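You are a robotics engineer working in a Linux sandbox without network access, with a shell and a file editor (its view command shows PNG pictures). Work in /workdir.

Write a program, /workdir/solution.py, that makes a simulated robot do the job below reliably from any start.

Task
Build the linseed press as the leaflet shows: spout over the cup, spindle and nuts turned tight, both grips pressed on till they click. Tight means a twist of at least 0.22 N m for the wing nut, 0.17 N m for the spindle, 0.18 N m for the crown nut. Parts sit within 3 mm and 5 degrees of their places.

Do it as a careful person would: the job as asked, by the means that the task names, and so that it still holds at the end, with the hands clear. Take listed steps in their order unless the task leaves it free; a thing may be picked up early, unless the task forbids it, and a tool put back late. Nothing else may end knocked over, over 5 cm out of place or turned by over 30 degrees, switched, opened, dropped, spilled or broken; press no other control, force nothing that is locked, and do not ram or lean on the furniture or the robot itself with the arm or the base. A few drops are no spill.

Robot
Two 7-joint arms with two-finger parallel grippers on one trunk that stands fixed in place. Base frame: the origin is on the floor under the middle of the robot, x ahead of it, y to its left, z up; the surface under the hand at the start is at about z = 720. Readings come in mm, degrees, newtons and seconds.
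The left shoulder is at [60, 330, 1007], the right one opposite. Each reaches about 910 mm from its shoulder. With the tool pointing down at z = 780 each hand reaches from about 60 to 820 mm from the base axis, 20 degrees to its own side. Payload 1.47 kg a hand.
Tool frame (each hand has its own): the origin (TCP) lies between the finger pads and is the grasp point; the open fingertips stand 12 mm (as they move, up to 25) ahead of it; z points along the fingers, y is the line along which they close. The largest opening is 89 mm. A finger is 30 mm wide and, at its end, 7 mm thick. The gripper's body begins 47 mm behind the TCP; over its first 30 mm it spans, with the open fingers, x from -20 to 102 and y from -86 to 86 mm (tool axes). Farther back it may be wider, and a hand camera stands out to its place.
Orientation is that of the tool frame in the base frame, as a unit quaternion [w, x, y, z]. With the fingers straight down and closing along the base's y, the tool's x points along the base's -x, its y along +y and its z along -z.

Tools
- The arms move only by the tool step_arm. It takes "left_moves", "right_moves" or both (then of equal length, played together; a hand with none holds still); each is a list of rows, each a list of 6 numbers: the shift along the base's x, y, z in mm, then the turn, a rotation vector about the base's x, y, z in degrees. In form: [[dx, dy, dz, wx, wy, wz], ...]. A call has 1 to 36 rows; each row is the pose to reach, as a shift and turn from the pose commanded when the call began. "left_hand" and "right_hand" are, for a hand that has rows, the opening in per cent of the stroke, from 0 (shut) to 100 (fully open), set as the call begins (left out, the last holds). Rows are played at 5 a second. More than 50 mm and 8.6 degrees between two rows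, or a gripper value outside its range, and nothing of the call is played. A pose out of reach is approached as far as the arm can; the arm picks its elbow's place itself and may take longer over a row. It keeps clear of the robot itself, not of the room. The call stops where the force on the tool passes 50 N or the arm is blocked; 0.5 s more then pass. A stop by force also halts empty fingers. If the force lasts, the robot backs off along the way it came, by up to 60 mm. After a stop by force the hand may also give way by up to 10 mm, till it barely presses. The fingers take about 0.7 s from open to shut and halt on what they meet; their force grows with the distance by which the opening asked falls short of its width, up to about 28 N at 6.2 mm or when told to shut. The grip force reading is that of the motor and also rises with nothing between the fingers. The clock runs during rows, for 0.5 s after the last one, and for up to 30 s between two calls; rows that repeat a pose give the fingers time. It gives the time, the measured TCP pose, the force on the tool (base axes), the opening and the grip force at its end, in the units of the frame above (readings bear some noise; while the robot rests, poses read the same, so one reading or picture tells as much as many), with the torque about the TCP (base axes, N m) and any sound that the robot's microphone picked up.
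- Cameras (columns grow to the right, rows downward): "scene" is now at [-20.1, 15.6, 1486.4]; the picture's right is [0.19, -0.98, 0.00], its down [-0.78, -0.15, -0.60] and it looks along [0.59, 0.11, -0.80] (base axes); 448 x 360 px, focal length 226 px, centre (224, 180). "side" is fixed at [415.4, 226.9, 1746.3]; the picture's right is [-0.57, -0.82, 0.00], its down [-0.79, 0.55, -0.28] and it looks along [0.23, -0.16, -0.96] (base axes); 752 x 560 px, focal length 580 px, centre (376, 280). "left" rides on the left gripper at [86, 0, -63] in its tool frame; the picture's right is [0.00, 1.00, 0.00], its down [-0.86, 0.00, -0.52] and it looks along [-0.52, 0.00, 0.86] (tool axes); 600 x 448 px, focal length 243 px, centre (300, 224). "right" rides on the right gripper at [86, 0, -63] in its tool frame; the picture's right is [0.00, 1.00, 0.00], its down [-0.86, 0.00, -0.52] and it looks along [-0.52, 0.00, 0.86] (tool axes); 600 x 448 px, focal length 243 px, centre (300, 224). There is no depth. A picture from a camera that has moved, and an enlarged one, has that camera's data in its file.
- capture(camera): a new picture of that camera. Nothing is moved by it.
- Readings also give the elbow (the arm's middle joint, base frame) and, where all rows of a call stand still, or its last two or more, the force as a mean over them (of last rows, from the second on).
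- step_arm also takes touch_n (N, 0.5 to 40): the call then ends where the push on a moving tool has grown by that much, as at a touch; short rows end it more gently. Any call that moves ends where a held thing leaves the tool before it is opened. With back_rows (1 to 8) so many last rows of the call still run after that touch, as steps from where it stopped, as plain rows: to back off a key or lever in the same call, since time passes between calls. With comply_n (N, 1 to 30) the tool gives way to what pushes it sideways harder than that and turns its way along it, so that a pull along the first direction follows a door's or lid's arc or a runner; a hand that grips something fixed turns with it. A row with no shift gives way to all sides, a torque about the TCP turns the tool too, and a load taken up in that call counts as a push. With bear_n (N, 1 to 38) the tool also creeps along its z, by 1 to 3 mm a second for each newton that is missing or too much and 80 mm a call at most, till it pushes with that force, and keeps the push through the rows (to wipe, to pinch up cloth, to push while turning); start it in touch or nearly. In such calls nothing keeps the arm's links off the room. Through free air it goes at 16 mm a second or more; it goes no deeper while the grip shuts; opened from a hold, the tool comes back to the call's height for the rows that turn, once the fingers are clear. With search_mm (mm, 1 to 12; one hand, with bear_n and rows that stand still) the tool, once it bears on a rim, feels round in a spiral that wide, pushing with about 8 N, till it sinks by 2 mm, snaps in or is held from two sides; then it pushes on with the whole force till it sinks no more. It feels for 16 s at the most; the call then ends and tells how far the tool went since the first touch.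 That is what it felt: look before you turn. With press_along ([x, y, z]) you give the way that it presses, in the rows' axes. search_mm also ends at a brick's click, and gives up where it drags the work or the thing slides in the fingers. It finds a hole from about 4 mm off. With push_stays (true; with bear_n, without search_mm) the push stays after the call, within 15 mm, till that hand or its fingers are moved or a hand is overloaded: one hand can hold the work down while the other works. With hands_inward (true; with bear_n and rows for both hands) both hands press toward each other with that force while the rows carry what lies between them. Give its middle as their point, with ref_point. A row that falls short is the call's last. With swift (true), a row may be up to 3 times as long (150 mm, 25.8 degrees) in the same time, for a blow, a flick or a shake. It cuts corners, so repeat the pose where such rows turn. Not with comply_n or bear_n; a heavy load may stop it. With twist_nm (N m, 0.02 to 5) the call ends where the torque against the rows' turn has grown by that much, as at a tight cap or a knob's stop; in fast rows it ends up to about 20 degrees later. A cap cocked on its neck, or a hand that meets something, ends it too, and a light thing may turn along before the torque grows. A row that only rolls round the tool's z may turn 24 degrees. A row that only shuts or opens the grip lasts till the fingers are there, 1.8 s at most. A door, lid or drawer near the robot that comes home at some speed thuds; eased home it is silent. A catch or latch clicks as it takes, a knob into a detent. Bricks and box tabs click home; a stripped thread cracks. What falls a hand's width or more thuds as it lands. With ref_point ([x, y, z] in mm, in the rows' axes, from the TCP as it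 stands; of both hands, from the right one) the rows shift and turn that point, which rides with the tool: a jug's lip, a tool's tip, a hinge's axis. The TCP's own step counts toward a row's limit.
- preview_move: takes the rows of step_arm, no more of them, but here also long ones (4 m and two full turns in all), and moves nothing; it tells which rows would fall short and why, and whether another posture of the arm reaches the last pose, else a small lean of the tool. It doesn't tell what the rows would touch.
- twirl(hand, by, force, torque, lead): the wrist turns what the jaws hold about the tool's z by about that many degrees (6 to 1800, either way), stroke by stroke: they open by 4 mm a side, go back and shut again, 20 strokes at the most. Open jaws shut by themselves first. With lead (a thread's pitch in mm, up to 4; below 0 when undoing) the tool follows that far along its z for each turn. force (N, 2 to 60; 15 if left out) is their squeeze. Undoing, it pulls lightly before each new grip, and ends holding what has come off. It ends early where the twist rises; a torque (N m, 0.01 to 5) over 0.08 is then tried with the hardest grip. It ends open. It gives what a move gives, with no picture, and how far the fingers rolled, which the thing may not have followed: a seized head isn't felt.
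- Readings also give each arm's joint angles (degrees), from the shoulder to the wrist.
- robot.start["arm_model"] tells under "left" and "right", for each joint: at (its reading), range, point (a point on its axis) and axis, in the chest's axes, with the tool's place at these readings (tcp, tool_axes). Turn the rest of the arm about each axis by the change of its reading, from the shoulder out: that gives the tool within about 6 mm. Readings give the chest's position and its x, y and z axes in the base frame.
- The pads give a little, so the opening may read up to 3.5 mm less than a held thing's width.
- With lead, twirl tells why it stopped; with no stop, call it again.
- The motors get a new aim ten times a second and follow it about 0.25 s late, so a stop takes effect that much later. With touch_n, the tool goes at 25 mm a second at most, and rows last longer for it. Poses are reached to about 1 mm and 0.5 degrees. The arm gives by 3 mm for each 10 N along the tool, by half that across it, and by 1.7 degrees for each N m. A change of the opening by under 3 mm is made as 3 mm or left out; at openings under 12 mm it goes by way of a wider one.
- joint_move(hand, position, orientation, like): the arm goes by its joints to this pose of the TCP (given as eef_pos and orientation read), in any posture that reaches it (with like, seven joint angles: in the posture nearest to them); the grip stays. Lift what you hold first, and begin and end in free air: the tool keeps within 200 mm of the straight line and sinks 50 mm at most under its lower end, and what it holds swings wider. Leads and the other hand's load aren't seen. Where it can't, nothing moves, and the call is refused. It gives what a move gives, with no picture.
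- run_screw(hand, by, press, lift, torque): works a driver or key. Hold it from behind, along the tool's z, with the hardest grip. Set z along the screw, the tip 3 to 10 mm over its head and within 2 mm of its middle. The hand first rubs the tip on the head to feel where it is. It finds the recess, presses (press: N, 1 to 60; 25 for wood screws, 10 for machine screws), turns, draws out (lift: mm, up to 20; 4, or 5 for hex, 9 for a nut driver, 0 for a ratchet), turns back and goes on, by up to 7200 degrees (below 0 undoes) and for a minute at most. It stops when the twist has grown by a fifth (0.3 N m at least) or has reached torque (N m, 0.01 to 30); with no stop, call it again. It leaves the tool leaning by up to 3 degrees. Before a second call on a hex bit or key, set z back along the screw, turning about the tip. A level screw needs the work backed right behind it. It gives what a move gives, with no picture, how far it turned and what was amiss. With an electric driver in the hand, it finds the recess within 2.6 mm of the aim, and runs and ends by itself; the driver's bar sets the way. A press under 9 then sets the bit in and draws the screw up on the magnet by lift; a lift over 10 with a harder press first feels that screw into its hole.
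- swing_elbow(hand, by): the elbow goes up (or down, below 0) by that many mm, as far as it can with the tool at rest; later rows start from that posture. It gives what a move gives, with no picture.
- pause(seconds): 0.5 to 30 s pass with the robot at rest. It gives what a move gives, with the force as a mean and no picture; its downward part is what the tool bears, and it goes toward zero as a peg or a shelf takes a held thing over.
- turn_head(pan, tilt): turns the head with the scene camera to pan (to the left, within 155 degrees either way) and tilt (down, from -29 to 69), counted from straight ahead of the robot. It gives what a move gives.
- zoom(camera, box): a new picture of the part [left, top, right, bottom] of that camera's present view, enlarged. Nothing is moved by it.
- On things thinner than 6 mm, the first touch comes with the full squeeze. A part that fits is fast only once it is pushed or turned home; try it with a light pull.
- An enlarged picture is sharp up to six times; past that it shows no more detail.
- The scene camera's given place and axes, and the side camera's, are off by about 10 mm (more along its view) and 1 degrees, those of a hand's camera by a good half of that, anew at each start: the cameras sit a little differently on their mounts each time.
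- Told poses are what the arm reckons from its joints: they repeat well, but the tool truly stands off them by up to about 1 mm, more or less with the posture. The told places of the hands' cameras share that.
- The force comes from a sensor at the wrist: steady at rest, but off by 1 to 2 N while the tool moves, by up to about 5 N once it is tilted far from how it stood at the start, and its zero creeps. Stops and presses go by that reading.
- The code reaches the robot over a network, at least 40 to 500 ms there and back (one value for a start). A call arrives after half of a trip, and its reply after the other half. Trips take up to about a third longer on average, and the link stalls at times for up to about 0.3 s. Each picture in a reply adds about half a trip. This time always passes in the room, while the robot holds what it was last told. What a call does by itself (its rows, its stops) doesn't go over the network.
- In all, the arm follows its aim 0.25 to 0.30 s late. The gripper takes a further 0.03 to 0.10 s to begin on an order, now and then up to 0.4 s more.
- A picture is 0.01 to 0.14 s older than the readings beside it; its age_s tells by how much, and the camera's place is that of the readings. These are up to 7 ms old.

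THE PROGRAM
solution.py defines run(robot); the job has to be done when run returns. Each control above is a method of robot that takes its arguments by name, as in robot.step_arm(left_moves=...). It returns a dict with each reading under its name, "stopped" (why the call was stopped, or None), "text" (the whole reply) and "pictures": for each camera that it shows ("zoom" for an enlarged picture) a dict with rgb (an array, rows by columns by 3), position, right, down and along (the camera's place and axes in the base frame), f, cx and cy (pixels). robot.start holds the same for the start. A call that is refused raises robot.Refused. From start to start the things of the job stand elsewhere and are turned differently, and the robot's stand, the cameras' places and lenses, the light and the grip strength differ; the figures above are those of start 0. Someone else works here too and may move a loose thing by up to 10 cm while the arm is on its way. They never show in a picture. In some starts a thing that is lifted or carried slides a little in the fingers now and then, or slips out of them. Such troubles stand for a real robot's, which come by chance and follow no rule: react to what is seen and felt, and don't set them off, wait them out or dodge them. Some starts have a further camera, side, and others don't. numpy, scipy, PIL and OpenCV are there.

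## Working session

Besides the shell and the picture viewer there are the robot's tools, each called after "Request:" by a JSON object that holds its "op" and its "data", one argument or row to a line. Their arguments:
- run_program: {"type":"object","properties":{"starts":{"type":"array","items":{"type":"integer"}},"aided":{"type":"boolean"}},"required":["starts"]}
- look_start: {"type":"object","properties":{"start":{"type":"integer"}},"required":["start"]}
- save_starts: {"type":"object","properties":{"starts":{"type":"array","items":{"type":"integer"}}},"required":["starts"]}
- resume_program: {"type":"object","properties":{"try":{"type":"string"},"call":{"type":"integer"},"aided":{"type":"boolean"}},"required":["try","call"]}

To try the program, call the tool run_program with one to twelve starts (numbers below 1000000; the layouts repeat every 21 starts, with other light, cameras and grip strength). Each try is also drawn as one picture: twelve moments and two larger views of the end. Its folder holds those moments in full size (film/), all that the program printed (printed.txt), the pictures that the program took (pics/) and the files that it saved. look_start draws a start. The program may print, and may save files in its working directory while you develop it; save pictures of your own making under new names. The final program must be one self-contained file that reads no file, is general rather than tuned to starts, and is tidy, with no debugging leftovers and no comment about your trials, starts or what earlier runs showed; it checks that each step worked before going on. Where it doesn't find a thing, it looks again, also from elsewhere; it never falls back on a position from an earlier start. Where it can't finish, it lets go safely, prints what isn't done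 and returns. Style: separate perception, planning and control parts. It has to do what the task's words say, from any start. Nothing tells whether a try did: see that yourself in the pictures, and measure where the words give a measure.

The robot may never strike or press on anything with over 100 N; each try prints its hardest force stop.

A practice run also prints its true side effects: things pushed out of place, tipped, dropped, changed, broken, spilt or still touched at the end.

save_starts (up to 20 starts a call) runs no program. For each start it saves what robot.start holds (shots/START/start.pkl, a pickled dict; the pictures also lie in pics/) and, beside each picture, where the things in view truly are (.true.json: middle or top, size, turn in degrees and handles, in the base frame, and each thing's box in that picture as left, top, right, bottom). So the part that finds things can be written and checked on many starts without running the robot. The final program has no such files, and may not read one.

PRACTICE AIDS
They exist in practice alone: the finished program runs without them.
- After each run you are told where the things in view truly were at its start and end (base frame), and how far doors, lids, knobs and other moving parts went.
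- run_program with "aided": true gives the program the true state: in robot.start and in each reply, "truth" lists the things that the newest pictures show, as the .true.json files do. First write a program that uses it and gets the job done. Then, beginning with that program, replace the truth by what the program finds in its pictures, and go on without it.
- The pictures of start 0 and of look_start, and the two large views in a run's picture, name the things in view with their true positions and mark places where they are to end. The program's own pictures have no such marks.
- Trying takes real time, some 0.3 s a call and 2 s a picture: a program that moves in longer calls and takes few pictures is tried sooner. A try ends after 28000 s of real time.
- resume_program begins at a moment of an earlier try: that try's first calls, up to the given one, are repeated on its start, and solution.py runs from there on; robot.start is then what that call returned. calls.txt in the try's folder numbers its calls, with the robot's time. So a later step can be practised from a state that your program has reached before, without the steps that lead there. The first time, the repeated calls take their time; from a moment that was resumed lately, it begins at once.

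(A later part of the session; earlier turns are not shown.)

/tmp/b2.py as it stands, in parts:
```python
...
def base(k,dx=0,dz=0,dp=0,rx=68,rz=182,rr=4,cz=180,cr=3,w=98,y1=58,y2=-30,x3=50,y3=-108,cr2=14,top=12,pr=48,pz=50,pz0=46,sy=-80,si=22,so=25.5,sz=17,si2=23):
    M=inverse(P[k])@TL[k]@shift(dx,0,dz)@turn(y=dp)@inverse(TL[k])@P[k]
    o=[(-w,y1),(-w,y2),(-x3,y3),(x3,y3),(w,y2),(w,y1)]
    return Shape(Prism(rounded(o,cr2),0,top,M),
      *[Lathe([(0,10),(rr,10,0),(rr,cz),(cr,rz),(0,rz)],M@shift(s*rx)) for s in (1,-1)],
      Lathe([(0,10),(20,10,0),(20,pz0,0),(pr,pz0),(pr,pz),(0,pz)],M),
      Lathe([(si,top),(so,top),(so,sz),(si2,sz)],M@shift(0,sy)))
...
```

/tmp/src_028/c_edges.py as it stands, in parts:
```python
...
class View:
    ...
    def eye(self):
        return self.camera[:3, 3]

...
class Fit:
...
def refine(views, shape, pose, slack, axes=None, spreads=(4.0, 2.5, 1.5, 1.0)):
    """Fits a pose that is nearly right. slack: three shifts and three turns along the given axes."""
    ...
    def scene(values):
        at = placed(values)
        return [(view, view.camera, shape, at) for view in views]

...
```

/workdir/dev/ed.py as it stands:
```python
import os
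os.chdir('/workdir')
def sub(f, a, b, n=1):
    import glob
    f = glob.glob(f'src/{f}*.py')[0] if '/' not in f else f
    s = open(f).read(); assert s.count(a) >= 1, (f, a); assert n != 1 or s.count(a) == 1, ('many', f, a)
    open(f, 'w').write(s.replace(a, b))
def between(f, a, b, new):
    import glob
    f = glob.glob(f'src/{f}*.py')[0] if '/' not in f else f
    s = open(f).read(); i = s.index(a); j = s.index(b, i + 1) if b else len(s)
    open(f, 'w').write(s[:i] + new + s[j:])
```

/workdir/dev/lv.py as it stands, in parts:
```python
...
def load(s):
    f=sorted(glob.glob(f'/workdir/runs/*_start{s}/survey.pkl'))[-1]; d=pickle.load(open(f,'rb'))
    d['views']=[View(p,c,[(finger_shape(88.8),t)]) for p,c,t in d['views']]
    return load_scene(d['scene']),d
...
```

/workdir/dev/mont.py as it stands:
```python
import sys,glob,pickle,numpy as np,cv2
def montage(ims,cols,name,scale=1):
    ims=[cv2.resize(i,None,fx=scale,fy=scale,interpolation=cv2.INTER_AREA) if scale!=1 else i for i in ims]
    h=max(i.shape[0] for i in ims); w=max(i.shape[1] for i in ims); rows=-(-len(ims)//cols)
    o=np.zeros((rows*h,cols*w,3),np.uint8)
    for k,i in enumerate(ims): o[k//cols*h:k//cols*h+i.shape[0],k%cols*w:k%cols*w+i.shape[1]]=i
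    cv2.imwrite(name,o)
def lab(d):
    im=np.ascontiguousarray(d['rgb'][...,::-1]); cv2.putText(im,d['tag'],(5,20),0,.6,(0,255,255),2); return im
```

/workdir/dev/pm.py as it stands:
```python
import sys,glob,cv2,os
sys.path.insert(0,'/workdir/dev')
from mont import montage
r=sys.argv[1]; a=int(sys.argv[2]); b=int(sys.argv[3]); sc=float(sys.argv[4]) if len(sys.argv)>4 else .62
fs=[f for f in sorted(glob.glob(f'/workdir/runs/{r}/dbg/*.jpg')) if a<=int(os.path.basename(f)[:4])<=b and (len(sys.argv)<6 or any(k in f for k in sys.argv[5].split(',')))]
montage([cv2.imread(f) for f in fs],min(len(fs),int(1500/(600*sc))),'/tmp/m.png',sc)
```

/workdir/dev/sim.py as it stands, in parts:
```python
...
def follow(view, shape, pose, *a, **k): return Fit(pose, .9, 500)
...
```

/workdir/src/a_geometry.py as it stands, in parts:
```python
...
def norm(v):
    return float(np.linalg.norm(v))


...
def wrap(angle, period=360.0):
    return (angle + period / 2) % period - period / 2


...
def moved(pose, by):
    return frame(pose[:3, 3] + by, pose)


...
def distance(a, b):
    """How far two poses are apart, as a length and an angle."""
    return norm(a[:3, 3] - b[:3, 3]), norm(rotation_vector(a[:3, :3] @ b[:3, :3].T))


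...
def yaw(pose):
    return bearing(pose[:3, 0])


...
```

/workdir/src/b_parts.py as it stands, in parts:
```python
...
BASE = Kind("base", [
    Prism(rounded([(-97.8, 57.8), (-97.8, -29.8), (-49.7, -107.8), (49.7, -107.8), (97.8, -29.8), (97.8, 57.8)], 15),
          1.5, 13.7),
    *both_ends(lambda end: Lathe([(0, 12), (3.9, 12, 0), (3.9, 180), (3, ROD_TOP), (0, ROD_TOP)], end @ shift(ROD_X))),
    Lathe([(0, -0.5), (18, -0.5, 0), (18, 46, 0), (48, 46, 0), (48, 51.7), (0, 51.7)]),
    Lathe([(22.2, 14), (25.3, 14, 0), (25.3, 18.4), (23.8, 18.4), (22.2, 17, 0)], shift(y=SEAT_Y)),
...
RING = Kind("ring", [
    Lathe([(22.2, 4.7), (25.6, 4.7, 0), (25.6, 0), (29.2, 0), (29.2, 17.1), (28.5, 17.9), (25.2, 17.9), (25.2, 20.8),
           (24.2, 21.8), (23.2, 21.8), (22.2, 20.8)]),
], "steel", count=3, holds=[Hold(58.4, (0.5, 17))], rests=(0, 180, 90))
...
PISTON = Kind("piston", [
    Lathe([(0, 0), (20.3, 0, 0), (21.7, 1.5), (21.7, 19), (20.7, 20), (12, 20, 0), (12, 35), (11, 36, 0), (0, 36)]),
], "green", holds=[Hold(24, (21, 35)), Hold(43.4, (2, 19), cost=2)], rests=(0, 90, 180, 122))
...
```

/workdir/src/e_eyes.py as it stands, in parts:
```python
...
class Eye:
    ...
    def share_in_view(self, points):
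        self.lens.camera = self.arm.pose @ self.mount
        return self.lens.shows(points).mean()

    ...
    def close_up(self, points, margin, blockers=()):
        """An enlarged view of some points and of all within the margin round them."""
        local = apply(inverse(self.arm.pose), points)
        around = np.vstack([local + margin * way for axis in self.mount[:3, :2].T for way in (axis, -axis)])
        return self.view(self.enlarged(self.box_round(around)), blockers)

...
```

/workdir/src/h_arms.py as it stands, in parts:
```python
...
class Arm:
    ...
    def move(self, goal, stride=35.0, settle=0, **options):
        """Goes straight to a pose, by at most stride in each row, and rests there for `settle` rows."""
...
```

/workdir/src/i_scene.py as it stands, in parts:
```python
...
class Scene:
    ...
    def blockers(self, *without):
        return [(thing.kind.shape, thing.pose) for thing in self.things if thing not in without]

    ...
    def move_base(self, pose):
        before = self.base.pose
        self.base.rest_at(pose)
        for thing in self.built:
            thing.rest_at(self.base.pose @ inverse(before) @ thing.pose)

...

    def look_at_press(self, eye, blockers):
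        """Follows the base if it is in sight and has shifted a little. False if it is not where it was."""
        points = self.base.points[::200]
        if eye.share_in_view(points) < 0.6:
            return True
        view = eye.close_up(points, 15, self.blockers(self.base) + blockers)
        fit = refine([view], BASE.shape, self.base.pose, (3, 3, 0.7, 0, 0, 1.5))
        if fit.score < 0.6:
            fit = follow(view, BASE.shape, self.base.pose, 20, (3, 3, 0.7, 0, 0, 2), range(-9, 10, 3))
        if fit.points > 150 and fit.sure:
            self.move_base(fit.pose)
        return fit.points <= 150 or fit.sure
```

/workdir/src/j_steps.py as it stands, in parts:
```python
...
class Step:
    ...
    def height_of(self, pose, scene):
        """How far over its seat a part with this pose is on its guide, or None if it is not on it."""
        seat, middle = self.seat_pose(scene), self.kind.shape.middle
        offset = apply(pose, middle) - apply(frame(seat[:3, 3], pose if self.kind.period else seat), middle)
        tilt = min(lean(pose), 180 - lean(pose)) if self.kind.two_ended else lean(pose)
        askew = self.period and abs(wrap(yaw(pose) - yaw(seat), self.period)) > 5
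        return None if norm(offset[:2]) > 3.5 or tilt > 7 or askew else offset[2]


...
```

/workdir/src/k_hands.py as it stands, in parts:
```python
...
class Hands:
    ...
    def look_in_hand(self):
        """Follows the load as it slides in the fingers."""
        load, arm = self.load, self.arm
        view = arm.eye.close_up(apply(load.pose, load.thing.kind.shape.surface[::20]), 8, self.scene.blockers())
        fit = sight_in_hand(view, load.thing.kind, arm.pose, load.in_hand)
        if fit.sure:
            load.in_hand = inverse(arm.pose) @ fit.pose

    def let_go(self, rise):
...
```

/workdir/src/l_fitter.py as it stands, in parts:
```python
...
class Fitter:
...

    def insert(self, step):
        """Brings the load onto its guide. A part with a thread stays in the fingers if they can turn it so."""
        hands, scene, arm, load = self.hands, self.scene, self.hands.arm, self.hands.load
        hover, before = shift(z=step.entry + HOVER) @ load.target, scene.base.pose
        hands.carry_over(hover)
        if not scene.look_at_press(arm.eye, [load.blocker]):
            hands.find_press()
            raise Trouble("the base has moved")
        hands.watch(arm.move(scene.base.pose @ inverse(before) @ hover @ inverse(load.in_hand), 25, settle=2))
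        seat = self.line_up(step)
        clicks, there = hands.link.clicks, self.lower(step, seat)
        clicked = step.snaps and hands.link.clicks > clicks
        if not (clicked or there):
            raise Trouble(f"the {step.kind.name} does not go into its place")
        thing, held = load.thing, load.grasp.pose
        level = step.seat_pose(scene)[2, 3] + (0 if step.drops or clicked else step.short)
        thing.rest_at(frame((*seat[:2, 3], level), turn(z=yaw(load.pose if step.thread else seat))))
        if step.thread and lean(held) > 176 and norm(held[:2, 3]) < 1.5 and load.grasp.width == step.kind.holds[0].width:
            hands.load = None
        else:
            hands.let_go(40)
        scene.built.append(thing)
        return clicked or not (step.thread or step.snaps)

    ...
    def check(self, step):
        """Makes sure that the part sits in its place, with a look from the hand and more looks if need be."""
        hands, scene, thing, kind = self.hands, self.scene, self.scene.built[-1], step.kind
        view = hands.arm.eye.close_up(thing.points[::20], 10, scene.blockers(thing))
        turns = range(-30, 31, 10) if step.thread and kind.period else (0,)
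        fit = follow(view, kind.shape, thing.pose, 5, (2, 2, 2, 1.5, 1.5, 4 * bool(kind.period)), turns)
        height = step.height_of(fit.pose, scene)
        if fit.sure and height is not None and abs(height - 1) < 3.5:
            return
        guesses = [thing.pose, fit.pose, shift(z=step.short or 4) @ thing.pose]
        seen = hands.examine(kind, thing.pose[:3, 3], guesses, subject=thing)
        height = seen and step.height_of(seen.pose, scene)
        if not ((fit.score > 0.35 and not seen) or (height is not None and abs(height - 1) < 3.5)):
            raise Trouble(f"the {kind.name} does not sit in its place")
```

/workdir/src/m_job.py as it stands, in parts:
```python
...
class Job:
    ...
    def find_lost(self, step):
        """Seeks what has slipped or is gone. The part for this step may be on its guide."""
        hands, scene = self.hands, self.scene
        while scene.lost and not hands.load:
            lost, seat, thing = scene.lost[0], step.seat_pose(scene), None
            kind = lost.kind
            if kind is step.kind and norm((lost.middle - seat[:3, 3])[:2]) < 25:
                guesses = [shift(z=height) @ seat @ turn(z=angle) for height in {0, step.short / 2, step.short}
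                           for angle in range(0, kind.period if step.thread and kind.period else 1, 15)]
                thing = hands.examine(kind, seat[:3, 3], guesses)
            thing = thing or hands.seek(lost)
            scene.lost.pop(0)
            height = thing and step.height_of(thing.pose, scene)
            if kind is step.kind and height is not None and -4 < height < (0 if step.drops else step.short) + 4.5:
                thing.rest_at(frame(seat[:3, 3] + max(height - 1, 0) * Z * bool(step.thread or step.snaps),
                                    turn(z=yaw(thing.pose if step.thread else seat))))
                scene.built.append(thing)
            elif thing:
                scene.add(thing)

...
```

```bash
cd /workdir && python3 - <<'EOF'
exec(open('dev/ed.py').read())
between('i_', '    def look_at_press(self', None, '''    def look_at_press(self, eye, blockers):
        """Follows the base if it is well in sight and has clearly shifted. False if it is not about where it was."""
        points = self.base.points[::200]
        if eye.share_in_view(points) < 0.6:
            return True
        view = eye.close_up(points, 15, self.blockers(self.base) + blockers)
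        fit = refine([view], BASE.shape, self.base.pose, (3, 3, 0.7, 0, 0, 1.5))
        if fit.score < 0.6:
            fit = follow(view, BASE.shape, self.base.pose, 20, (3, 3, 0.7, 0, 0, 2), range(-9, 10, 3))
        length, angle = distance(fit.pose, self.base.pose)
        if fit.points > 250 and fit.score > 0.62 and (length > 4.5 or angle > 2.5):
            self.move_base(fit.pose)
        return fit.points <= 250 or fit.sure
''')
sub('l_', '''        if fit.sure:
            return fit.pose @ step.seat
''', '''        if fit.sure and step.guide is BASE.shape:
            scene.move_base(fit.pose)
        if fit.sure:
            return fit.pose @ step.seat
''')
sub('j_', 'askew = self.period and abs(wrap(yaw(pose) - yaw(seat), self.period)) > 5', 'askew = self.period and abs(wrap(yaw(pose) - yaw(seat), self.period)) > 8')
sub('j_', 'norm(offset[:2]) > 3.5 or tilt > 7', 'norm(offset[:2]) > 7 or tilt > 7')
sub('l_', 'abs(height - 1) < 3.5', 'abs(height - 1.5) < 4', 2)
sub('m_', '-4 < height < (0 if step.drops else step.short) + 4.5', '-4 < height < (0 if step.drops else step.short) + 5.5')
sub('l_', '''        thing, held = load.thing, load.grasp.pose
''', '''        if step.kind in (RING, PISTON) and not step.drops:
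            seat = self.centre(seat)
        thing, held = load.thing, load.grasp.pose
''')
sub('l_', '''    def insert(self, step):''', '''    def centre(self, seat):
        """Nudges the cage, by the part that is held in it, towards the middle of the base. Gives the seat then."""
        arm = self.hands.arm
        way = (self.scene.base.pose - seat)[:3, 3] * (1, 1, 0)
        way *= min(1, 1.5 / max(norm(way), 0.1))
        arm.move(moved(arm.aim, way), 0.5, settle=1, touch_n=4)
        return moved(seat, way)

    def insert(self, step):''')
EOF
N=70 W=175 ./lg 029_start6 296 400 "FIT|TROUBLE|LOWER|STEP|bear|STOP|PLAN"; python3 dev/pm.py 029_start6 296 384 0.5
```

```text
[296] FIT look_in_hand pillar 0.93 n=284 at [622. -108.3 923.1] d [-0.2 -0.7 0.4] w [-0.2 -0.1 -0.]
[297] FIT line_up guide 0.88 n=162 at [622.3 -108. 720.9] d [0.5 0.3 0.4] w [0. 0. 0.]
[300] 467.7 s r 31x[-0. 0. -154.3] {touch_n: 4} -> [622.7 -107.8 941.4] F [-0.6 0.2 -2.1] w 18.5 [20 27 2 84 0 68 10] STOP touch; the commanded pose now lies on the rows line 
[301] 490.6 s r 2x[0. 0. 0.] {bear_n: 8 search_mm: 3 press_along: [0 0 -1]} -> [622.0 -107.8 866.4] F [-4.4 -2.7 6.5] w 18.5 the right tool went since the first touch: [-0.5 0
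[301] LOWER True 1.2 (short 0.0)
[304] FIT check pillar 0.93 n=335 at [620.5 -108.7 735.8] d [-1.9 -0.7 1.6] w [0. -0.1 0.]
[304] =========== STEP 10 crosshead cpu 53 wall 639
[304] PLAN crosshead 2.0s None
[304] PLAN crosshead 1.3s None
[304] PLAN crosshead 1.1s None
[304] PLAN crosshead 1.1s None
[304] PLAN crosshead 1.1s None
[304] PLAN crosshead 1.2s (right 42.9 lean 45 45 tcp [-72.0 -1.0 31.0] w 28 from [917.0 -244.0 720.0] to [595.0 285.0 720.0] 0 35.0 40.0)
[304] PLAN crosshead 1.1s None
[304] PLAN crosshead 1.2s (right 37.4 lean 30 30 tcp [-68.0 -0.0 33.0] w 28 from [917.0 -244.0 720.0] to [595.0 285.0 720.0] 0 44.0 40.0)
[304] PLAN crosshead 1.1s None
[304] PLAN crosshead 1.2s (right 18.9 lean 45 45 tcp [10.0 3.0 30.0] w 34 from [917.0 -244.0 720.0] to [550.0 180.0 720.0] 0 50.0 46.0)
[304] PLAN crosshead 1.1s None
[309] FIT look_at crosshead 0.87 n=327 at [915. -243.8 721.1] d [-1.7 -0.1 1.1] w [0. 0. -0.]
[311] 520.2 s r 12x[-0. -0. -15.] {touch_n: 5} -> [888.3 -246.6 769.8] F [-0.4 0.2 0.8] w 0.0 [6 74 -1 64 0 -16 1] STOP touch; the commanded pose now lies on the rows line as 
[322] FIT identify crosshead spot [865.95 -248.59 720.] 0.70 n=720 mid [915.86 -244.22 733.73] lean 3
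[322] PLAN crosshead 1.2s None
[322] PLAN crosshead 1.2s None
[322] PLAN crosshead 1.2s None
[322] PLAN crosshead 1.4s (right 48.6 lean 44 45 tcp [-74.0 -3.0 39.0] w 28 from [916.0 -244.0 724.0] to [595.0 285.0 720.0] 0 35.0 40.0)
[322] PLAN crosshead 1.3s None
[322] PLAN crosshead 1.5s (right 42.2 lean 43 45 tcp [-72.0 -1.0 31.0] w 28 from [916.0 -244.0 724.0] to [595.0 285.0 720.0] 0 44.0 40.0)
[322] PLAN crosshead 1.2s None
[322] PLAN crosshead 1.3s (right 24.5 lean 43 45 tcp [17.0 4.0 30.0] w 34 from [916.0 -244.0 724.0] to [550.0 180.0 720.0] 0 50.0 46.0)
[326] FIT look_at crosshead 0.64 n=438 at [916. -243.7 722.5] d [-0. -0.2 -1.5] w [-0. 0. -0.4]
[339] FIT identify crosshead spot [919.04 -245.12 720.] 0.82 n=720 mid [913.74 -243.71 732.61] lean 2
[339] PLAN crosshead 1.1s (right 39.8 lean 44 45 tcp [-81.0 -7.0 31.0] w 28 from [913.0 -244.0 721.0] to [626.0 -40.0 859.0] 0 44.0 40.0)
[342] FIT look_at crosshead 0.82 n=388 at [913.2 -243.8 720.9] d [-0.3 0.2 0.4] w [-0. -0. 0.1]
[349] FIT look_at_press base 0.68 n=347 at [623.5 -40.7 718.4] d [-2.5 0.1 -2.1] w [0. 0. -0.8]
[351] FIT look_in_hand crosshead 0.39 n=371 at [630.4 -55.5 892.] d [4.4 -9.8 -32.] w [-21.3 -10.9 0.7]
[352] FIT line_up guide 0.86 n=47 at [621.7 -37. 720.5] d [-1.8 3.7 -0.] w [0. 0. -0.2]
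[354] 622.3 s r 9x[-0. 0. -13.] {touch_n: 4} -> [626.8 -118.9 943.1] F [1.4 -0.5 -3.5] M [-0.14 0.12 0.0] w 26.0 [4 38 1 74 41 87 -120] STOP touch; the commanded pose now lies
[355] 639.6 s r 2x[0. 0. 0.] {bear_n: 8 search_mm: 3 press_along: [0 0 -1]} -> [649.8 -130.8 892.7] F [0.4 -0.3 -4.2] M [-0.17 0.14 0.03] w 26.0 the right tool went since the 
[356] 648.4 s r 2x[0. 0. 0.] {bear_n: 8 search_mm: 3 press_along: [0 0 -1]} -> [651.5 -137.2 843.3] F [0.8 0.6 -2.5] M [-0.17 0.04 0.05] w 26.0 [-3 55 7 67 45 86 -133] STOP it
[357] FIT look_in_hand crosshead 0.32 n=418 at [650.5 -54.2 832.1] d [1. -1.9 1.7] w [-1.9 -1.8 -0.7]
[357] LOWER False -28.7 (short 0.0)
[357] TROUBLE the crosshead does not go into its place
[361] FIT look_at_press base 0.72 n=246 at [625. -39.5 720.] d [1.4 1. -0.5] w [0. 0. 0.5]
[363] FIT look_in_hand crosshead 0.27 n=411 at [624.7 -40.5 921.1] d [0.1 -0.1 -1.6] w [-0.5 0.8 -0.]
[364] FIT line_up guide 0.74 n=81 at [621. -42.3 720.4] d [-3.9 -2.7 -0.1] w [0. 0. -0.4]
[366] 659.5 s r 9x[-0. -0. -13.] {touch_n: 4} -> [626.6 -121.5 945.3] F [1.3 0.5 -3.2] M [-0.11 0.11 0.0] w 26.0 [4 38 1 74 41 87 -121] STOP touch; the commanded pose now lies
[367] 672.5 s r 2x[0. 0. 0.] {bear_n: 8 search_mm: 3 press_along: [0 0 -1]} -> [640.1 -118.9 934.5] F [2.9 1.5 -2.6] M [0.0 0.17 -0.01] w 26.0 [3 38 2 76 44 82 -120] STOP it s
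[368] FIT look_in_hand crosshead 0.25 n=411 at [644.9 -38. 907.3] d [-1.4 -1.5 -0.3] w [2.9 1.2 1.4]
[368] LOWER False 48.5 (short 0.0)
[368] TROUBLE the crosshead does not go into its place
[372] FIT look_at_press base 0.68 n=379 at [624.2 -38.9 718.7] d [-0.7 1. -1.8] w [0. 0. -0.7]
[374] FIT look_in_hand crosshead 0.28 n=411 at [624.6 -40.3 921.9] d [-0.2 -0.7 -0.6] w [-2.1 -0.8 0.5]
[375] FIT line_up guide 0.81 n=95 at [624.8 -39.3 720.4] d [0.6 -0.5 -0.1] w [0. 0. 0.1]
[377] 682.2 s r 9x[0. 0. -13.] {touch_n: 4} -> [629.5 -119.4 942.4] F [2.1 0.8 -3.2] M [-0.1 0.15 0.03] w 26.0 [5 39 0 73 41 87 -120] STOP touch; the commanded pose now lies o
[378] 698.6 s r 2x[0. 0. 0.] {bear_n: 8 search_mm: 3 press_along: [0 0 -1]} -> [649.6 -127.6 907.3] F [1.0 -1.6 -2.5] M [-0.11 0.16 0.04] w 26.0 [1 55 3 53 40 98 -114] STOP it
[379] 703.8 s r 2x[0. 0. 0.] {bear_n: 8 search_mm: 3 press_along: [0 0 -1]} -> [652.2 -132.0 866.6] F [0.0 -0.1 -1.9] w 26.0 [1 59 4 53 40 96 -118] STOP it sank and bears agai
[380] FIT look_in_hand crosshead 0.35 n=409 at [645.3 -51.2 838.5] d [-0.1 -0.8 -1.6] w [-1. -2.2 0.7]
[380] LOWER False -18.9 (short 0.0)
[380] TROUBLE the crosshead does not go into its place
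[384] 711.6 J r {position: [561.1 211.6 775.4]} -> [574.0 224.9 839.1] F [-0.3 1.5 -3.8] M [0.18 0.0 0.0] w 0.0 [40 50 3 77 63 35 -106] STOP (right hand): the force on the too
[384] TROUBLE the crosshead slipped out of the fingers
```

View /tmp/m.png

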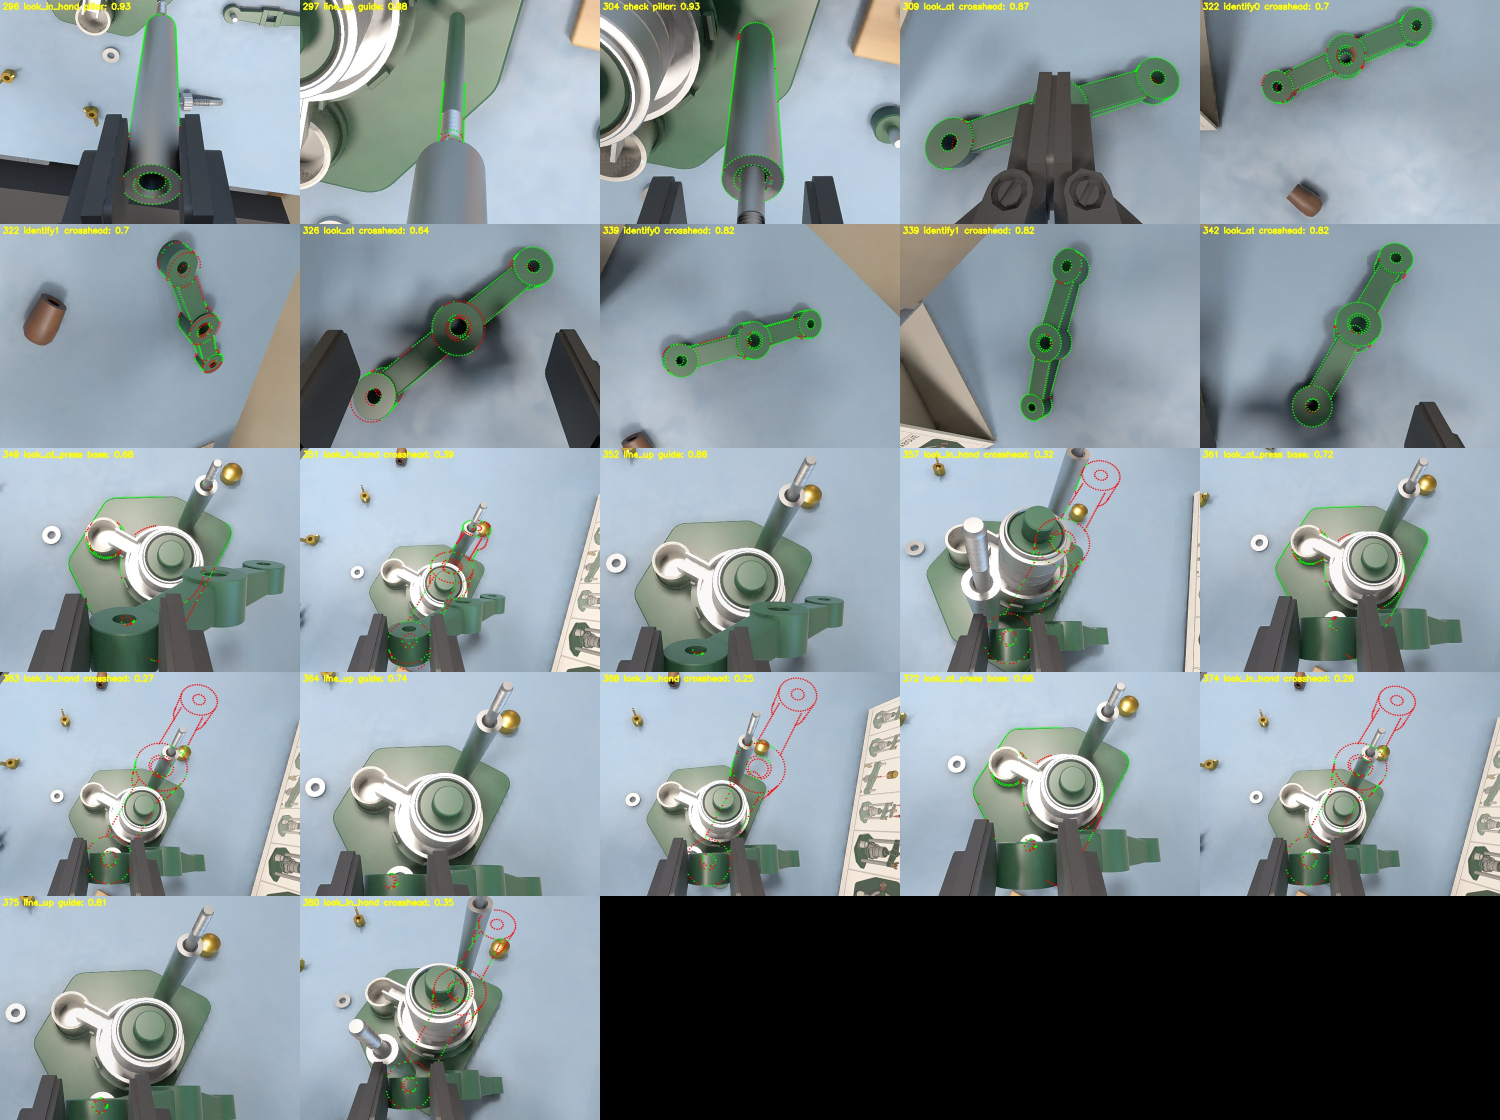

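```bash
cd /workdir && cat src/g_grasps.py
```

```text
# =============================================================================
# Planning: grasps that suit a part both where it lies and where it is to go
# =============================================================================

TILTS = (0, 10, 20, 30, 45, 60, 75, 90, 98, 105, 120, 135, 150, 165, 180)  # of the fingers against the part's axis
PICK_GAPS = (8.0, 3.5)  # mm between each finger and the part on the way in
RELEASE_GAPS = (6.0, 3.0)
LEAN_COST = 0.07  # per degree that the tool leans


class Grasp:
    """A tool pose in a part's frame. overhang leads from where the pads press to the part's middle."""

    def __init__(self, pose, width, cost=0.0, overhang=np.zeros(3)):
        self.pose, self.width, self.cost, self.overhang = pose, width, cost, overhang

    def opening(self, gap):
        return min(self.width + 2 * gap, STROKE)


def fits_in_hand(points, width):
    """Whether a part with these points in the tool frame touches the pads only."""
    x, y, z = np.abs(points[:, 0]), np.abs(points[:, 1]), points[:, 2]
    on_fingers = (x < 18) & (z < fingertip(width) + 1) & (y > width / 2 + 0.3)
    on_palm = (x < 105) & (y < 55) & (z < -42)
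    return not np.any(on_fingers | on_palm)


@functools.cache
def grasps(kind, hold, tilt):
    """The ways to close the pads on a hold with the fingers tilted that far from pointing down its axis."""
    flip = turn(y=180 * (tilt > 90))
    tilt = min(tilt, 180 - tilt)
    tip, (bottom, top) = fingertip(hold.width), sorted(flip[2, 2] * np.array(hold.span))
    line = np.column_stack([np.zeros((40, 2)), np.linspace(bottom, top, 40)])
    points = thinned(kind.shape.surface, 2.5)
    found = []
    for signed in {tilt, -tilt}:
        axes = turn(y=signed) @ DOWN
        ends = apply(axes, [(x, 0, z) for x in (-11.6, 11.6) for z in (tip - 4.2, tip - 36)])
        ahead = -np.sign(signed) or 1
        beyonds = (9, 12, 15.8, 22, 3.7 + 23.2 * np.cos(np.radians(tilt))) if tilt else (15.8,)
        for lowest, beyond in itertools.product(np.arange(bottom - 7, top - 2.9, 2), beyonds):
            pose = moved(axes, (ahead * (beyond - 4.2 - (ahead * ends[:, 0]).max()), 0, lowest + 4.2 - ends[:, 2].min()))
            x, _, z = apply(inverse(pose), line).T
            on_pad = (np.abs(x) < PAD_HALF - 1.5) & (z < tip - PAD_SETBACK) & (z > tip - PAD_LENGTH)
            length = on_pad.mean() * (top - bottom)
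            if length < min(3.5, 0.5 * (top - bottom)):
                continue
            depth = tip - z[on_pad].min()
            cost = (hold.cost + 4 * (1 - min(length / min(top - bottom, 18), 1)) + 0.08 * abs(x[on_pad].mean())
                    + 0.5 * max(min(12, top - bottom + 3) - depth, 0) + 0.02 * depth)
            for angle in hold.turns if kind.period else (0,):
                place = shift(hold.x) @ turn(z=angle) @ shift(y=hold.wall) @ flip
                grasp = Grasp(place @ pose, hold.width, cost, kind.shape.middle - apply(place, line[on_pad].mean(0)))
                if fits_in_hand(apply(inverse(grasp.pose), points), hold.width):
                    found.append(grasp)
    return found


def alike(period, pose):
    """All poses in which a part with that period is the same as in this one."""
    return [pose @ turn(z=angle) for angle in range(0, 360, period or 15)]


class Site:
    """One end of a transfer: the poses that the part may have there, and the rise from which the hand comes down.

    steepest limits the lean of the tool; short is how far over its pose the part may be let go.
    """

    SLANT = 0.55  # the sine of the most that the closing line may be off level

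    def __init__(self, poses, rise, gaps, costs=0.0, steepest=76.0, short=0.0):
        self.poses, self.rise, self.gaps, self.steepest, self.short = np.array(poses), rise, gaps, steepest, short
        self.costs = np.broadcast_to(costs, len(self.poses))

    def rate(self, chain, candidates, terrain, budgets):
        """For each grasp: its least cost here, the part's pose for that, and how far the fingers may open."""
        tools = self.poses[None] @ np.array([grasp.pose for grasp in candidates])[:, None]
        tools[..., 2, 3] += self.short
        leans = np.degrees(np.arccos(np.clip(-tools[..., 2, 2], -1, 1)))
        slants = np.abs(tools[..., 2, 1])
        overhangs = np.einsum("pab,gb->gpa", self.poses[:, :2, :3], np.array([grasp.overhang for grasp in candidates]))
        costs = self.costs + LEAN_COST * leans + 25 * slants + 0.07 * np.linalg.norm(overhangs, axis=2)
        costs[(leans > self.steepest) | (slants > self.SLANT) | (costs > budgets[:, None])] = np.inf
        width, narrow, wide = candidates[0].width, candidates[0].opening(self.gaps[-1]), candidates[0].opening(self.gaps[0])

        def add(rating):
            left = costs < budgets[:, None]
            costs[~left] = np.inf
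            if left.any():
                costs[left] += rating(tools[left])

        def reach(poses):
            angles, strain = chain.solve(poses)
            return np.where(chain.links_clear(angles, terrain), strain / 2, np.inf)

        def crowding(poses):
            rating = np.where(hand_clear(poses, (width, narrow), terrain), 2.5, np.inf)
            rating[rating == 2.5] -= 1.5 * hand_clear(poses[rating == 2.5], (width, narrow), terrain, 1)
            rating[rating == 1.0] -= hand_clear(poses[rating == 1.0], (width, wide), terrain, 1)
            return rating

        finger = FINGER_CLOUD[::9] + np.float32([0, width / 2, fingertip(width)])
        add(lambda poses: np.where(terrain.clear(poses, finger, FINGER_MARGINS[0]), 0, np.inf))
        add(reach)
        add(lambda poses: reach(shift(z=self.rise) @ poses))
        add(crowding)
        rows, best = np.arange(len(candidates)), costs.argmin(1)
        roomy = np.isfinite(costs[rows, best])
        roomy[roomy] = hand_clear(tools[rows, best][roomy], (width, wide), terrain)
        return costs[rows, best], self.poses[best], np.where(roomy, wide, narrow)


Transfer = collections.namedtuple("Transfer", "cost side grasp source pick_opening target release_opening")


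def plan_transfer(kind, source, target, terrain, chains, budget=60.0, hand_costs=None):
    """The cheapest way for one hand to take the part from one site to the other, or None."""
    best = None
    leans = [np.unique(np.round([lean(pose) for pose in site.poses[::5]])) for site in (source, target)]

    def least_cost(tilt):
        off = [np.abs(tilt - angles).min() for angles in leans]
        return LEAN_COST * sum(off) if off[0] <= source.steepest and off[1] <= target.steepest else np.inf

    for tilt, hold, side in itertools.product(sorted(TILTS, key=least_cost), kind.holds, chains):
        if least_cost(tilt) + hold.cost >= budget:
            continue
        candidates = grasps(kind, hold, tilt)
        costs = np.array([grasp.cost for grasp in candidates]) + (hand_costs or {}).get(side, 0)
        ends = []
        for site in (source, target):
            keep = np.flatnonzero(costs < budget)
            candidates, costs, ends = [candidates[k] for k in keep], costs[keep], [values[keep] for values in ends]
            if candidates:
                more, *end = site.rate(chains[side], candidates, terrain, budget - costs)
                costs, ends = costs + more, ends + end
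        if candidates and costs.min() < budget:
            k = costs.argmin()
            budget = costs[k]
            best = Transfer(budget, side, candidates[k], *(values[k] for values in ends))
    return best


def picking_site(thing, terrain):
    """Where a part lies, and how far it has to rise to come clear of a peg or rod that it may be on."""
    kind, points = thing.kind, thing.points[::10]
    poses = alike(kind.period, thing.pose)
    if kind.two_ended and lean(thing.pose) > 30:
        poses += alike(kind.period, thing.pose @ shift(z=kind.shape.high[2]) @ turn(x=180))
    return Site(poses, max(55.0, 30 - terrain.room(points, 1.5).min()), PICK_GAPS)


def staging_site(thing, terrain):
    """Bare spots in easy reach of both hands, and poses there that bring the part nearer to standing upright."""
    kind = thing.kind
    bare = cv2.distanceTransform((terrain.coarse < TABLE + 1).astype(np.uint8), cv2.DIST_L2, 5) * COARSE
    spots = np.mgrid[340:640:15, -300:301:15].reshape(2, -1).T.astype(float)
    room = bare[terrain.cells(spots, COARSE)] - kind.shape.radius
    away = np.linalg.norm(spots - thing.middle[:2], axis=1)
    costs = (0.08 * np.maximum(70 - room, 0) + 0.012 * np.linalg.norm((spots - (480, 0)) * (1, 0.7), axis=1)
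             + 0.004 * away + np.where((room < 12) | (away < 60), np.inf, 0))
    rests = [rest for rest in kind.staged if rest < lean(thing.pose) + 20] or kind.staged
    poses, pose_costs = [], []
    for _ in range(4):
        best = costs.argmin()
        for rest in rests:
            for angle in range(0, 360 if rest else kind.period or 1, 30):
                pose = kind.resting(*spots[best], angle, rest)
                variants = alike(kind.period, pose)
                poses += variants
                pose_costs += [costs[best] + 0.15 * rest + 3 * pose[0, 2] * (rest > 45)] * len(variants)
        costs[np.linalg.norm(spots - spots[best], axis=1) < 90] = np.inf
    return Site(poses, 30, RELEASE_GAPS, np.array(pose_costs))


def fingertips_at(point, opening, angles, leans=(0,)):
    """Tool poses that bring the lowest part of the fingertips to a point."""
    poses = []
    for tilt, angle in itertools.product(leans, angles):
        axes = turn(z=angle) @ turn(y=tilt) @ DOWN
        poses.append(moved(axes, point + 4.2 * Z - apply(axes, (-11.6 * np.sign(tilt), 0, fingertip(opening) - 4.2))))
    return np.array(poses)


def best_reach(poses, costs, opening, terrain, chains, ways=((0, 0, 40),)):
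    """The side and the index of the cheapest pose that a hand can take, and can go on from by each of the ways.

    None if there is no such pose.
    """
    options = []
    for side, chain in chains.items():
        totals = np.zeros(len(poses)) + (costs[side] if isinstance(costs, dict) else costs)
        for way in ((0, 0, 0), *ways):
            left = np.isfinite(totals)
            if left.any():
                ends = poses[left]
                ends[:, :3, 3] += np.broadcast_to(way, (len(poses), 3))[left]
                angles, strain = chain.solve(ends)
                clear = np.isfinite(strain) & chain.links_clear(angles, terrain)
                clear[clear] = hand_clear(ends[clear], (opening,), terrain)
                totals[left] += np.where(clear, strain, np.inf)
        options.append((totals.min(), side, int(totals.argmin())))
    return min(options)[1:] if np.isfinite(min(options)[0]) else None


# The hand comes down to pose at that opening, shuts or bears down, and goes by way over the table.
Haul = collections.namedtuple("Haul", "side pose opening way")


def free_run(thing, direction, terrain, longest=110):
    """The way that a thing can slide in a direction with some room all round it."""
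    points = thing.points[::10] + 14 * Z
    free = [terrain.room(points + length * direction, 12).min() > 0 for length in range(20, longest + 1, 10)]
    return 10 * (free + [False]).index(False) * direction


def straddle(thing, terrain, chains):
    """For a long part that lies askew to every hand that reaches it: a haul in which shutting turns it."""
    whole, others = terrain(), terrain(thing)
    staging = staging_site(thing, others)
    for skew in (12, -12, 24, -24, 36, -36, 48, -48):
        turned = Thing(thing.kind, turned_about(thing.pose, thing.middle, skew * Z))
        plan = (others.room(turned.points[::10] + 4 * Z, BODY_MARGINS[0] / 2).min() > 0
                and plan_transfer(thing.kind, picking_site(turned, others), staging, others, chains))
        for opening in (STROKE, 65) if plan else ():
            pose = plan.source @ plan.grasp.pose
            lever = norm((apply(pose, 12 * Z) - thing.middle)[:2])
            if lever * np.radians(abs(skew)) < 13 and hand_clear(pose[None], (opening,), whole)[0]:
                return Haul(plan.side, pose, opening, np.zeros(3))
    return None


def rake(thing, terrain, chains):
    """A haul in which the shut fingertips bear on a part and draw it nearer."""
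    whole, others, fingers = terrain(), terrain(thing), hand_clouds(0)[0]
    spots = thinned(thing.points[whole.room(thing.points, FINGER_MARGINS[0]) > -1.5], 5)
    poses, ways, costs = [], [], []
    for chain, aside in itertools.product(chains.values(), (0, -25, 25)):
        outward = bearing(thing.middle - chain.shoulder) + aside
        run = free_run(thing, -heading(outward), others)
        for way, tip in itertools.product((run, run / 2) if run.any() else (), fingertips_at(Z, 0, (outward + 180,), (15, 30, 45, 58))):
            resting = whole.clear([moved(tip, spot + 2 * Z) for spot in spots], fingers, FINGER_MARGINS[0])
            for spot in spots[resting]:
                poses.append(moved(tip, spot))
                ways.append(way)
                costs.append(0.1 * (norm(np.cross(spot - thing.middle, unit(way))[2]) + spot[2] - TABLE - norm(way)) + 0.04 * abs(aside))
    poses, ways = np.array(poses), np.array(ways)
    found = costs and best_reach(poses, costs, 0, others, chains, ((0, 0, 40), ways / 3, ways * 2 / 3, ways))
    return Haul(found[0], poses[found[1]], 0, ways[found[1]]) if found else None
```

```bash
cd /workdir && N=16 W=200 ./lg 029_start6 309 316 "^\[[0-9]+\] [0-9]"; N=14 W=200 ./lg 029_start6 326 333 "^\[[0-9]+\] [0-9]"; echo; N=40 W=200 ./lg 029_start11 88 125 | grep -v "None$"
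```

```text
[310] 517.6 s r 7x[-1.68 -0.14 -32.] {touch_n: 5} -> [888.2 -246.6 777.7] F [0.0 0.3 0.0] w 0.0 
[311] 520.2 s r 12x[-0. -0. -15.] {touch_n: 5} -> [888.3 -246.6 769.8] F [-0.4 0.2 0.8] w 0.0 [6 74 -1 64 0 -16 1] STOP touch; the commanded pose now lies on the rows line as far along as the tool got
[312] 521.0 s r 1x[0. 0. 0.] {hand: 0.0} -> [888.3 -246.6 769.8] F [-0.4 0.2 0.4] w 0.0 gf 21.7 
[313] 524.1 s r 12x[-49.75 -5.01 -0.7] -> [838.7 -252.1 769.0] F [0.4 0.4 -0.2] w 0.0 
[314] 525.0 s r 1x[0. 0. 0.] {hand: 0.0} -> [838.8 -252.1 769.2] F [0.4 0.4 -0.1] w 0.0 gf 21.4 
[315] 526.6 s r 5x[0. 0. 40.] -> [838.2 -252.1 808.7] F [-0.1 0.3 -0.5] w 0.0 
[316] 529.3 J r {position: [803.6 -248.6 921.1]} -> [803.4 -247.9 921.2] F [0.0 0.2 -0.2] w 0.0 [7 47 -1 62 -2 53 8] 
[327] 575.6 s r 7x[-0.04 -0.16 -32.] {touch_n: 5} -> [900.1 -239.7 763.2] F [0.0 0.4 0.1] w 88.8 
[328] 577.6 s r 7x[-0. -0. -8.] {touch_n: 5} -> [899.7 -240.0 754.9] F [0.2 -0.1 -0.5] w 88.8 
[329] 579.5 s r 1x[0. 0. 0.] {hand: 0.0} -> [902.8 -241.2 763.4] F [1.8 -1.7 6.5] w 32.8 gf 28.0 
[330] 580.6 s r 2x[0. 0. 1.] -> [902.8 -241.2 763.4] F [2.8 -1.9 5.9] w 32.8 
[331] 582.1 s r 1x[0. 0. 0.] {hand: 59.5} -> [902.7 -241.2 763.2] F [-0.1 -0.1 -0.2] w 52.8 gf 0.1 
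[332] 583.8 s r 5x[0. 0. 40.] -> [899.8 -240.0 796.4] F [0.0 -0.2 0.1] w 52.8 
[333] 585.8 J r {position: [824.3 -205.6 903.0]} -> [824.9 -205.5 903.6] F [-0.1 -0.1 0.3] w 52.8 [12 50 2 63 -27 44 -6] 

[88] FIT line_up base 0.92 n=603 at [575.7 -43. 720.9] d [-1. -1.2 0.4] w [0. 0. -0.1]
[89] 145.1 s l 6x[-0.44 -0.89 -15.19 0.51 0.59 -0.] -> [588.9 31.8 779.0] F [0.4 -0.1 -0.4] w 41.5 
[90] 147.9 s l 9x[-0. -0. -13.] {touch_n: 4} -> [588.9 31.5 770.1] F [0.3 0.1 0.3] w 41.5 [32 44 1 87 -13 55 -59] STOP touch; the commanded pose now lies on the rows line as far along as the tool got 
[90] LOWER True 1.2 (short 0.0)
[91] 149.2 s l 1x[0. 0. 0.] {hand: 60.8} -> [588.9 31.5 770.0] F [0.2 0.0 -0.1] w 53.7 gf 0.1 
[92] 151.0 s l 4x[0. 0. 40.] -> [588.8 31.9 810.1] F [0.3 -0.2 -0.4] w 53.7 
[93] FIT check cup 0.91 n=514 at [589.1 34.5 735.5] d [-0.1 -0.3 1.3] w [-0.2 0.1 -0.]
[93] =========== STEP 1 pan cpu 28 wall 203
[94] 156.5 s l 1x[0. 0. 30.] -> [588.1 32.1 839.7] F [0.2 -0.1 -0.4] w 53.7 
[95] 159.4 J l {position: [337.7 480.0 1083.5]} -> [337.1 479.8 1082.8] F [0.5 0.1 -0.3] w 53.7 [-36 -45 0 140 12 71 -38] 
[96] 160.6 s r 1x[0. 0. 0.] -> [337.5 -479.9 1083.6] F [0.2 -0.1 0.0] w 88.7 
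[97] 162.3 s r 1x[0. 0. 0.] {hand: 0.0} -> [337.5 -479.9 1083.5] F [0.4 -0.3 -0.1] w 0.0 gf 23.0 
[98] 165.7 J r {position: [863.9 -132.8 862.5]} -> [864.4 -132.6 862.4] F [0.6 -0.3 0.0] w 0.0 [17 60 0 74 19 -12 -15] 
[99] 167.6 s r 5x[0. 0. -60.] -> [863.7 -132.5 802.4] F [0.6 0.0 0.4] w 0.0 
[100] FIT look_at pan 0.89 n=342 at [908. -153.3 721.1] d [-1.8 0.6 1.1] w [0. 0. -4.7]
[101] 170.6 s r 7x[-1.79 0.58 -32.] {touch_n: 5} -> [861.9 -132.3 770.4] F [0.5 0.1 0.1] w 0.0 
[102] 173.8 s r 12x[0. -0. -15.] {touch_n: 5} -> [862.5 -131.7 763.2] F [0.4 -0.3 0.3] w 0.0 [15 74 3 65 15 -18 -15] STOP touch; the commanded pose now lies on the rows line as far along as the tool g
[103] 174.9 s r 1x[0. 0. 0.] {hand: 0.0} -> [862.5 -131.6 763.3] F [0.8 0.1 0.3] w 0.0 gf 21.9 
[104] 179.4 s r 18x[-78.28 -16.48 -0.7] -> [783.6 -148.8 762.3] F [0.5 -0.2 0.4] w 0.0 
[105] 180.6 s r 1x[0. 0. 0.] {hand: 0.0} -> [783.8 -148.7 762.5] F [0.7 -0.1 0.4] w 0.0 gf 22.9 
[106] 182.5 s r 5x[0. 0. 40.] -> [784.0 -148.6 802.4] F [0.7 -0.4 -0.4] w 0.0 
[107] 184.4 s r 3x[0. 0. 90.] -> [783.2 -148.7 892.8] F [0.6 -0.3 0.2] w 0.0 
[108] 186.9 J r {position: [755.3 -169.7 905.4]} -> [755.1 -169.3 904.9] F [0.2 -0.2 -0.3] w 0.0 [14 39 0 77 -5 46 17] 
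[109] 188.4 s r 3x[0. 0. 0.] -> [755.0 -169.5 905.1] F [0.3 -0.2 -0.1] w 0.0 
[110] 190.2 s r 1x[0. 0. 0.] {hand: 100.0} -> [755.0 -169.5 905.2] F [0.3 -0.2 -0.1] w 88.7 gf 0.0 
[112] 192.2 s r 1x[0. 0. 14.08] -> [755.4 -169.9 919.0] F [0.4 -0.3 -0.1] w 88.7 
[113] 194.1 J r {position: [782.4 -259.4 919.5]} -> [782.2 -259.4 920.0] F [0.0 -0.7 0.8] w 88.7 [-3 50 0 58 33 67 41] 
[114] 195.9 s r 4x[0. 0. -30.] -> [782.1 -259.1 889.2] F [0.4 0.1 0.4] w 88.7 
[115] FIT identify pan spot [817.6 -169.73 720.] NONE
[116] 229.1 J r {position: [755.3 -169.7 1013.5]} -> [755.4 -169.8 1013.2] F [0.7 -0.2 0.1] w 88.7 [14 37 0 64 -5 63 16] 
[117] 230.7 s r 3x[0. 0. 0.] -> [755.4 -169.8 1013.3] F [0.8 -0.3 0.1] w 88.7 
[121] TAKE_STOCK {pan: 1}
[121] HINTS [[897.0 -154.0 720.0]]
[122] 236.1 J r {position: [806.0 -120.4 888.8]} -> [806.0 -121.1 889.3] F [0.3 -0.7 -0.3] w 88.7 [20 53 0 59 -27 48 1] 
[123] 238.4 s r 3x[0. 0. 0.] -> [806.2 -120.7 889.1] F [0.6 -0.2 -0.1] w 88.7 
[125] 241.1 J r {position: [806.0 -187.9 888.8]} -> [805.6 -187.2 889.3] F [0.4 0.3 0.3] w 88.7 [10 44 0 78 13 29 34] 
```

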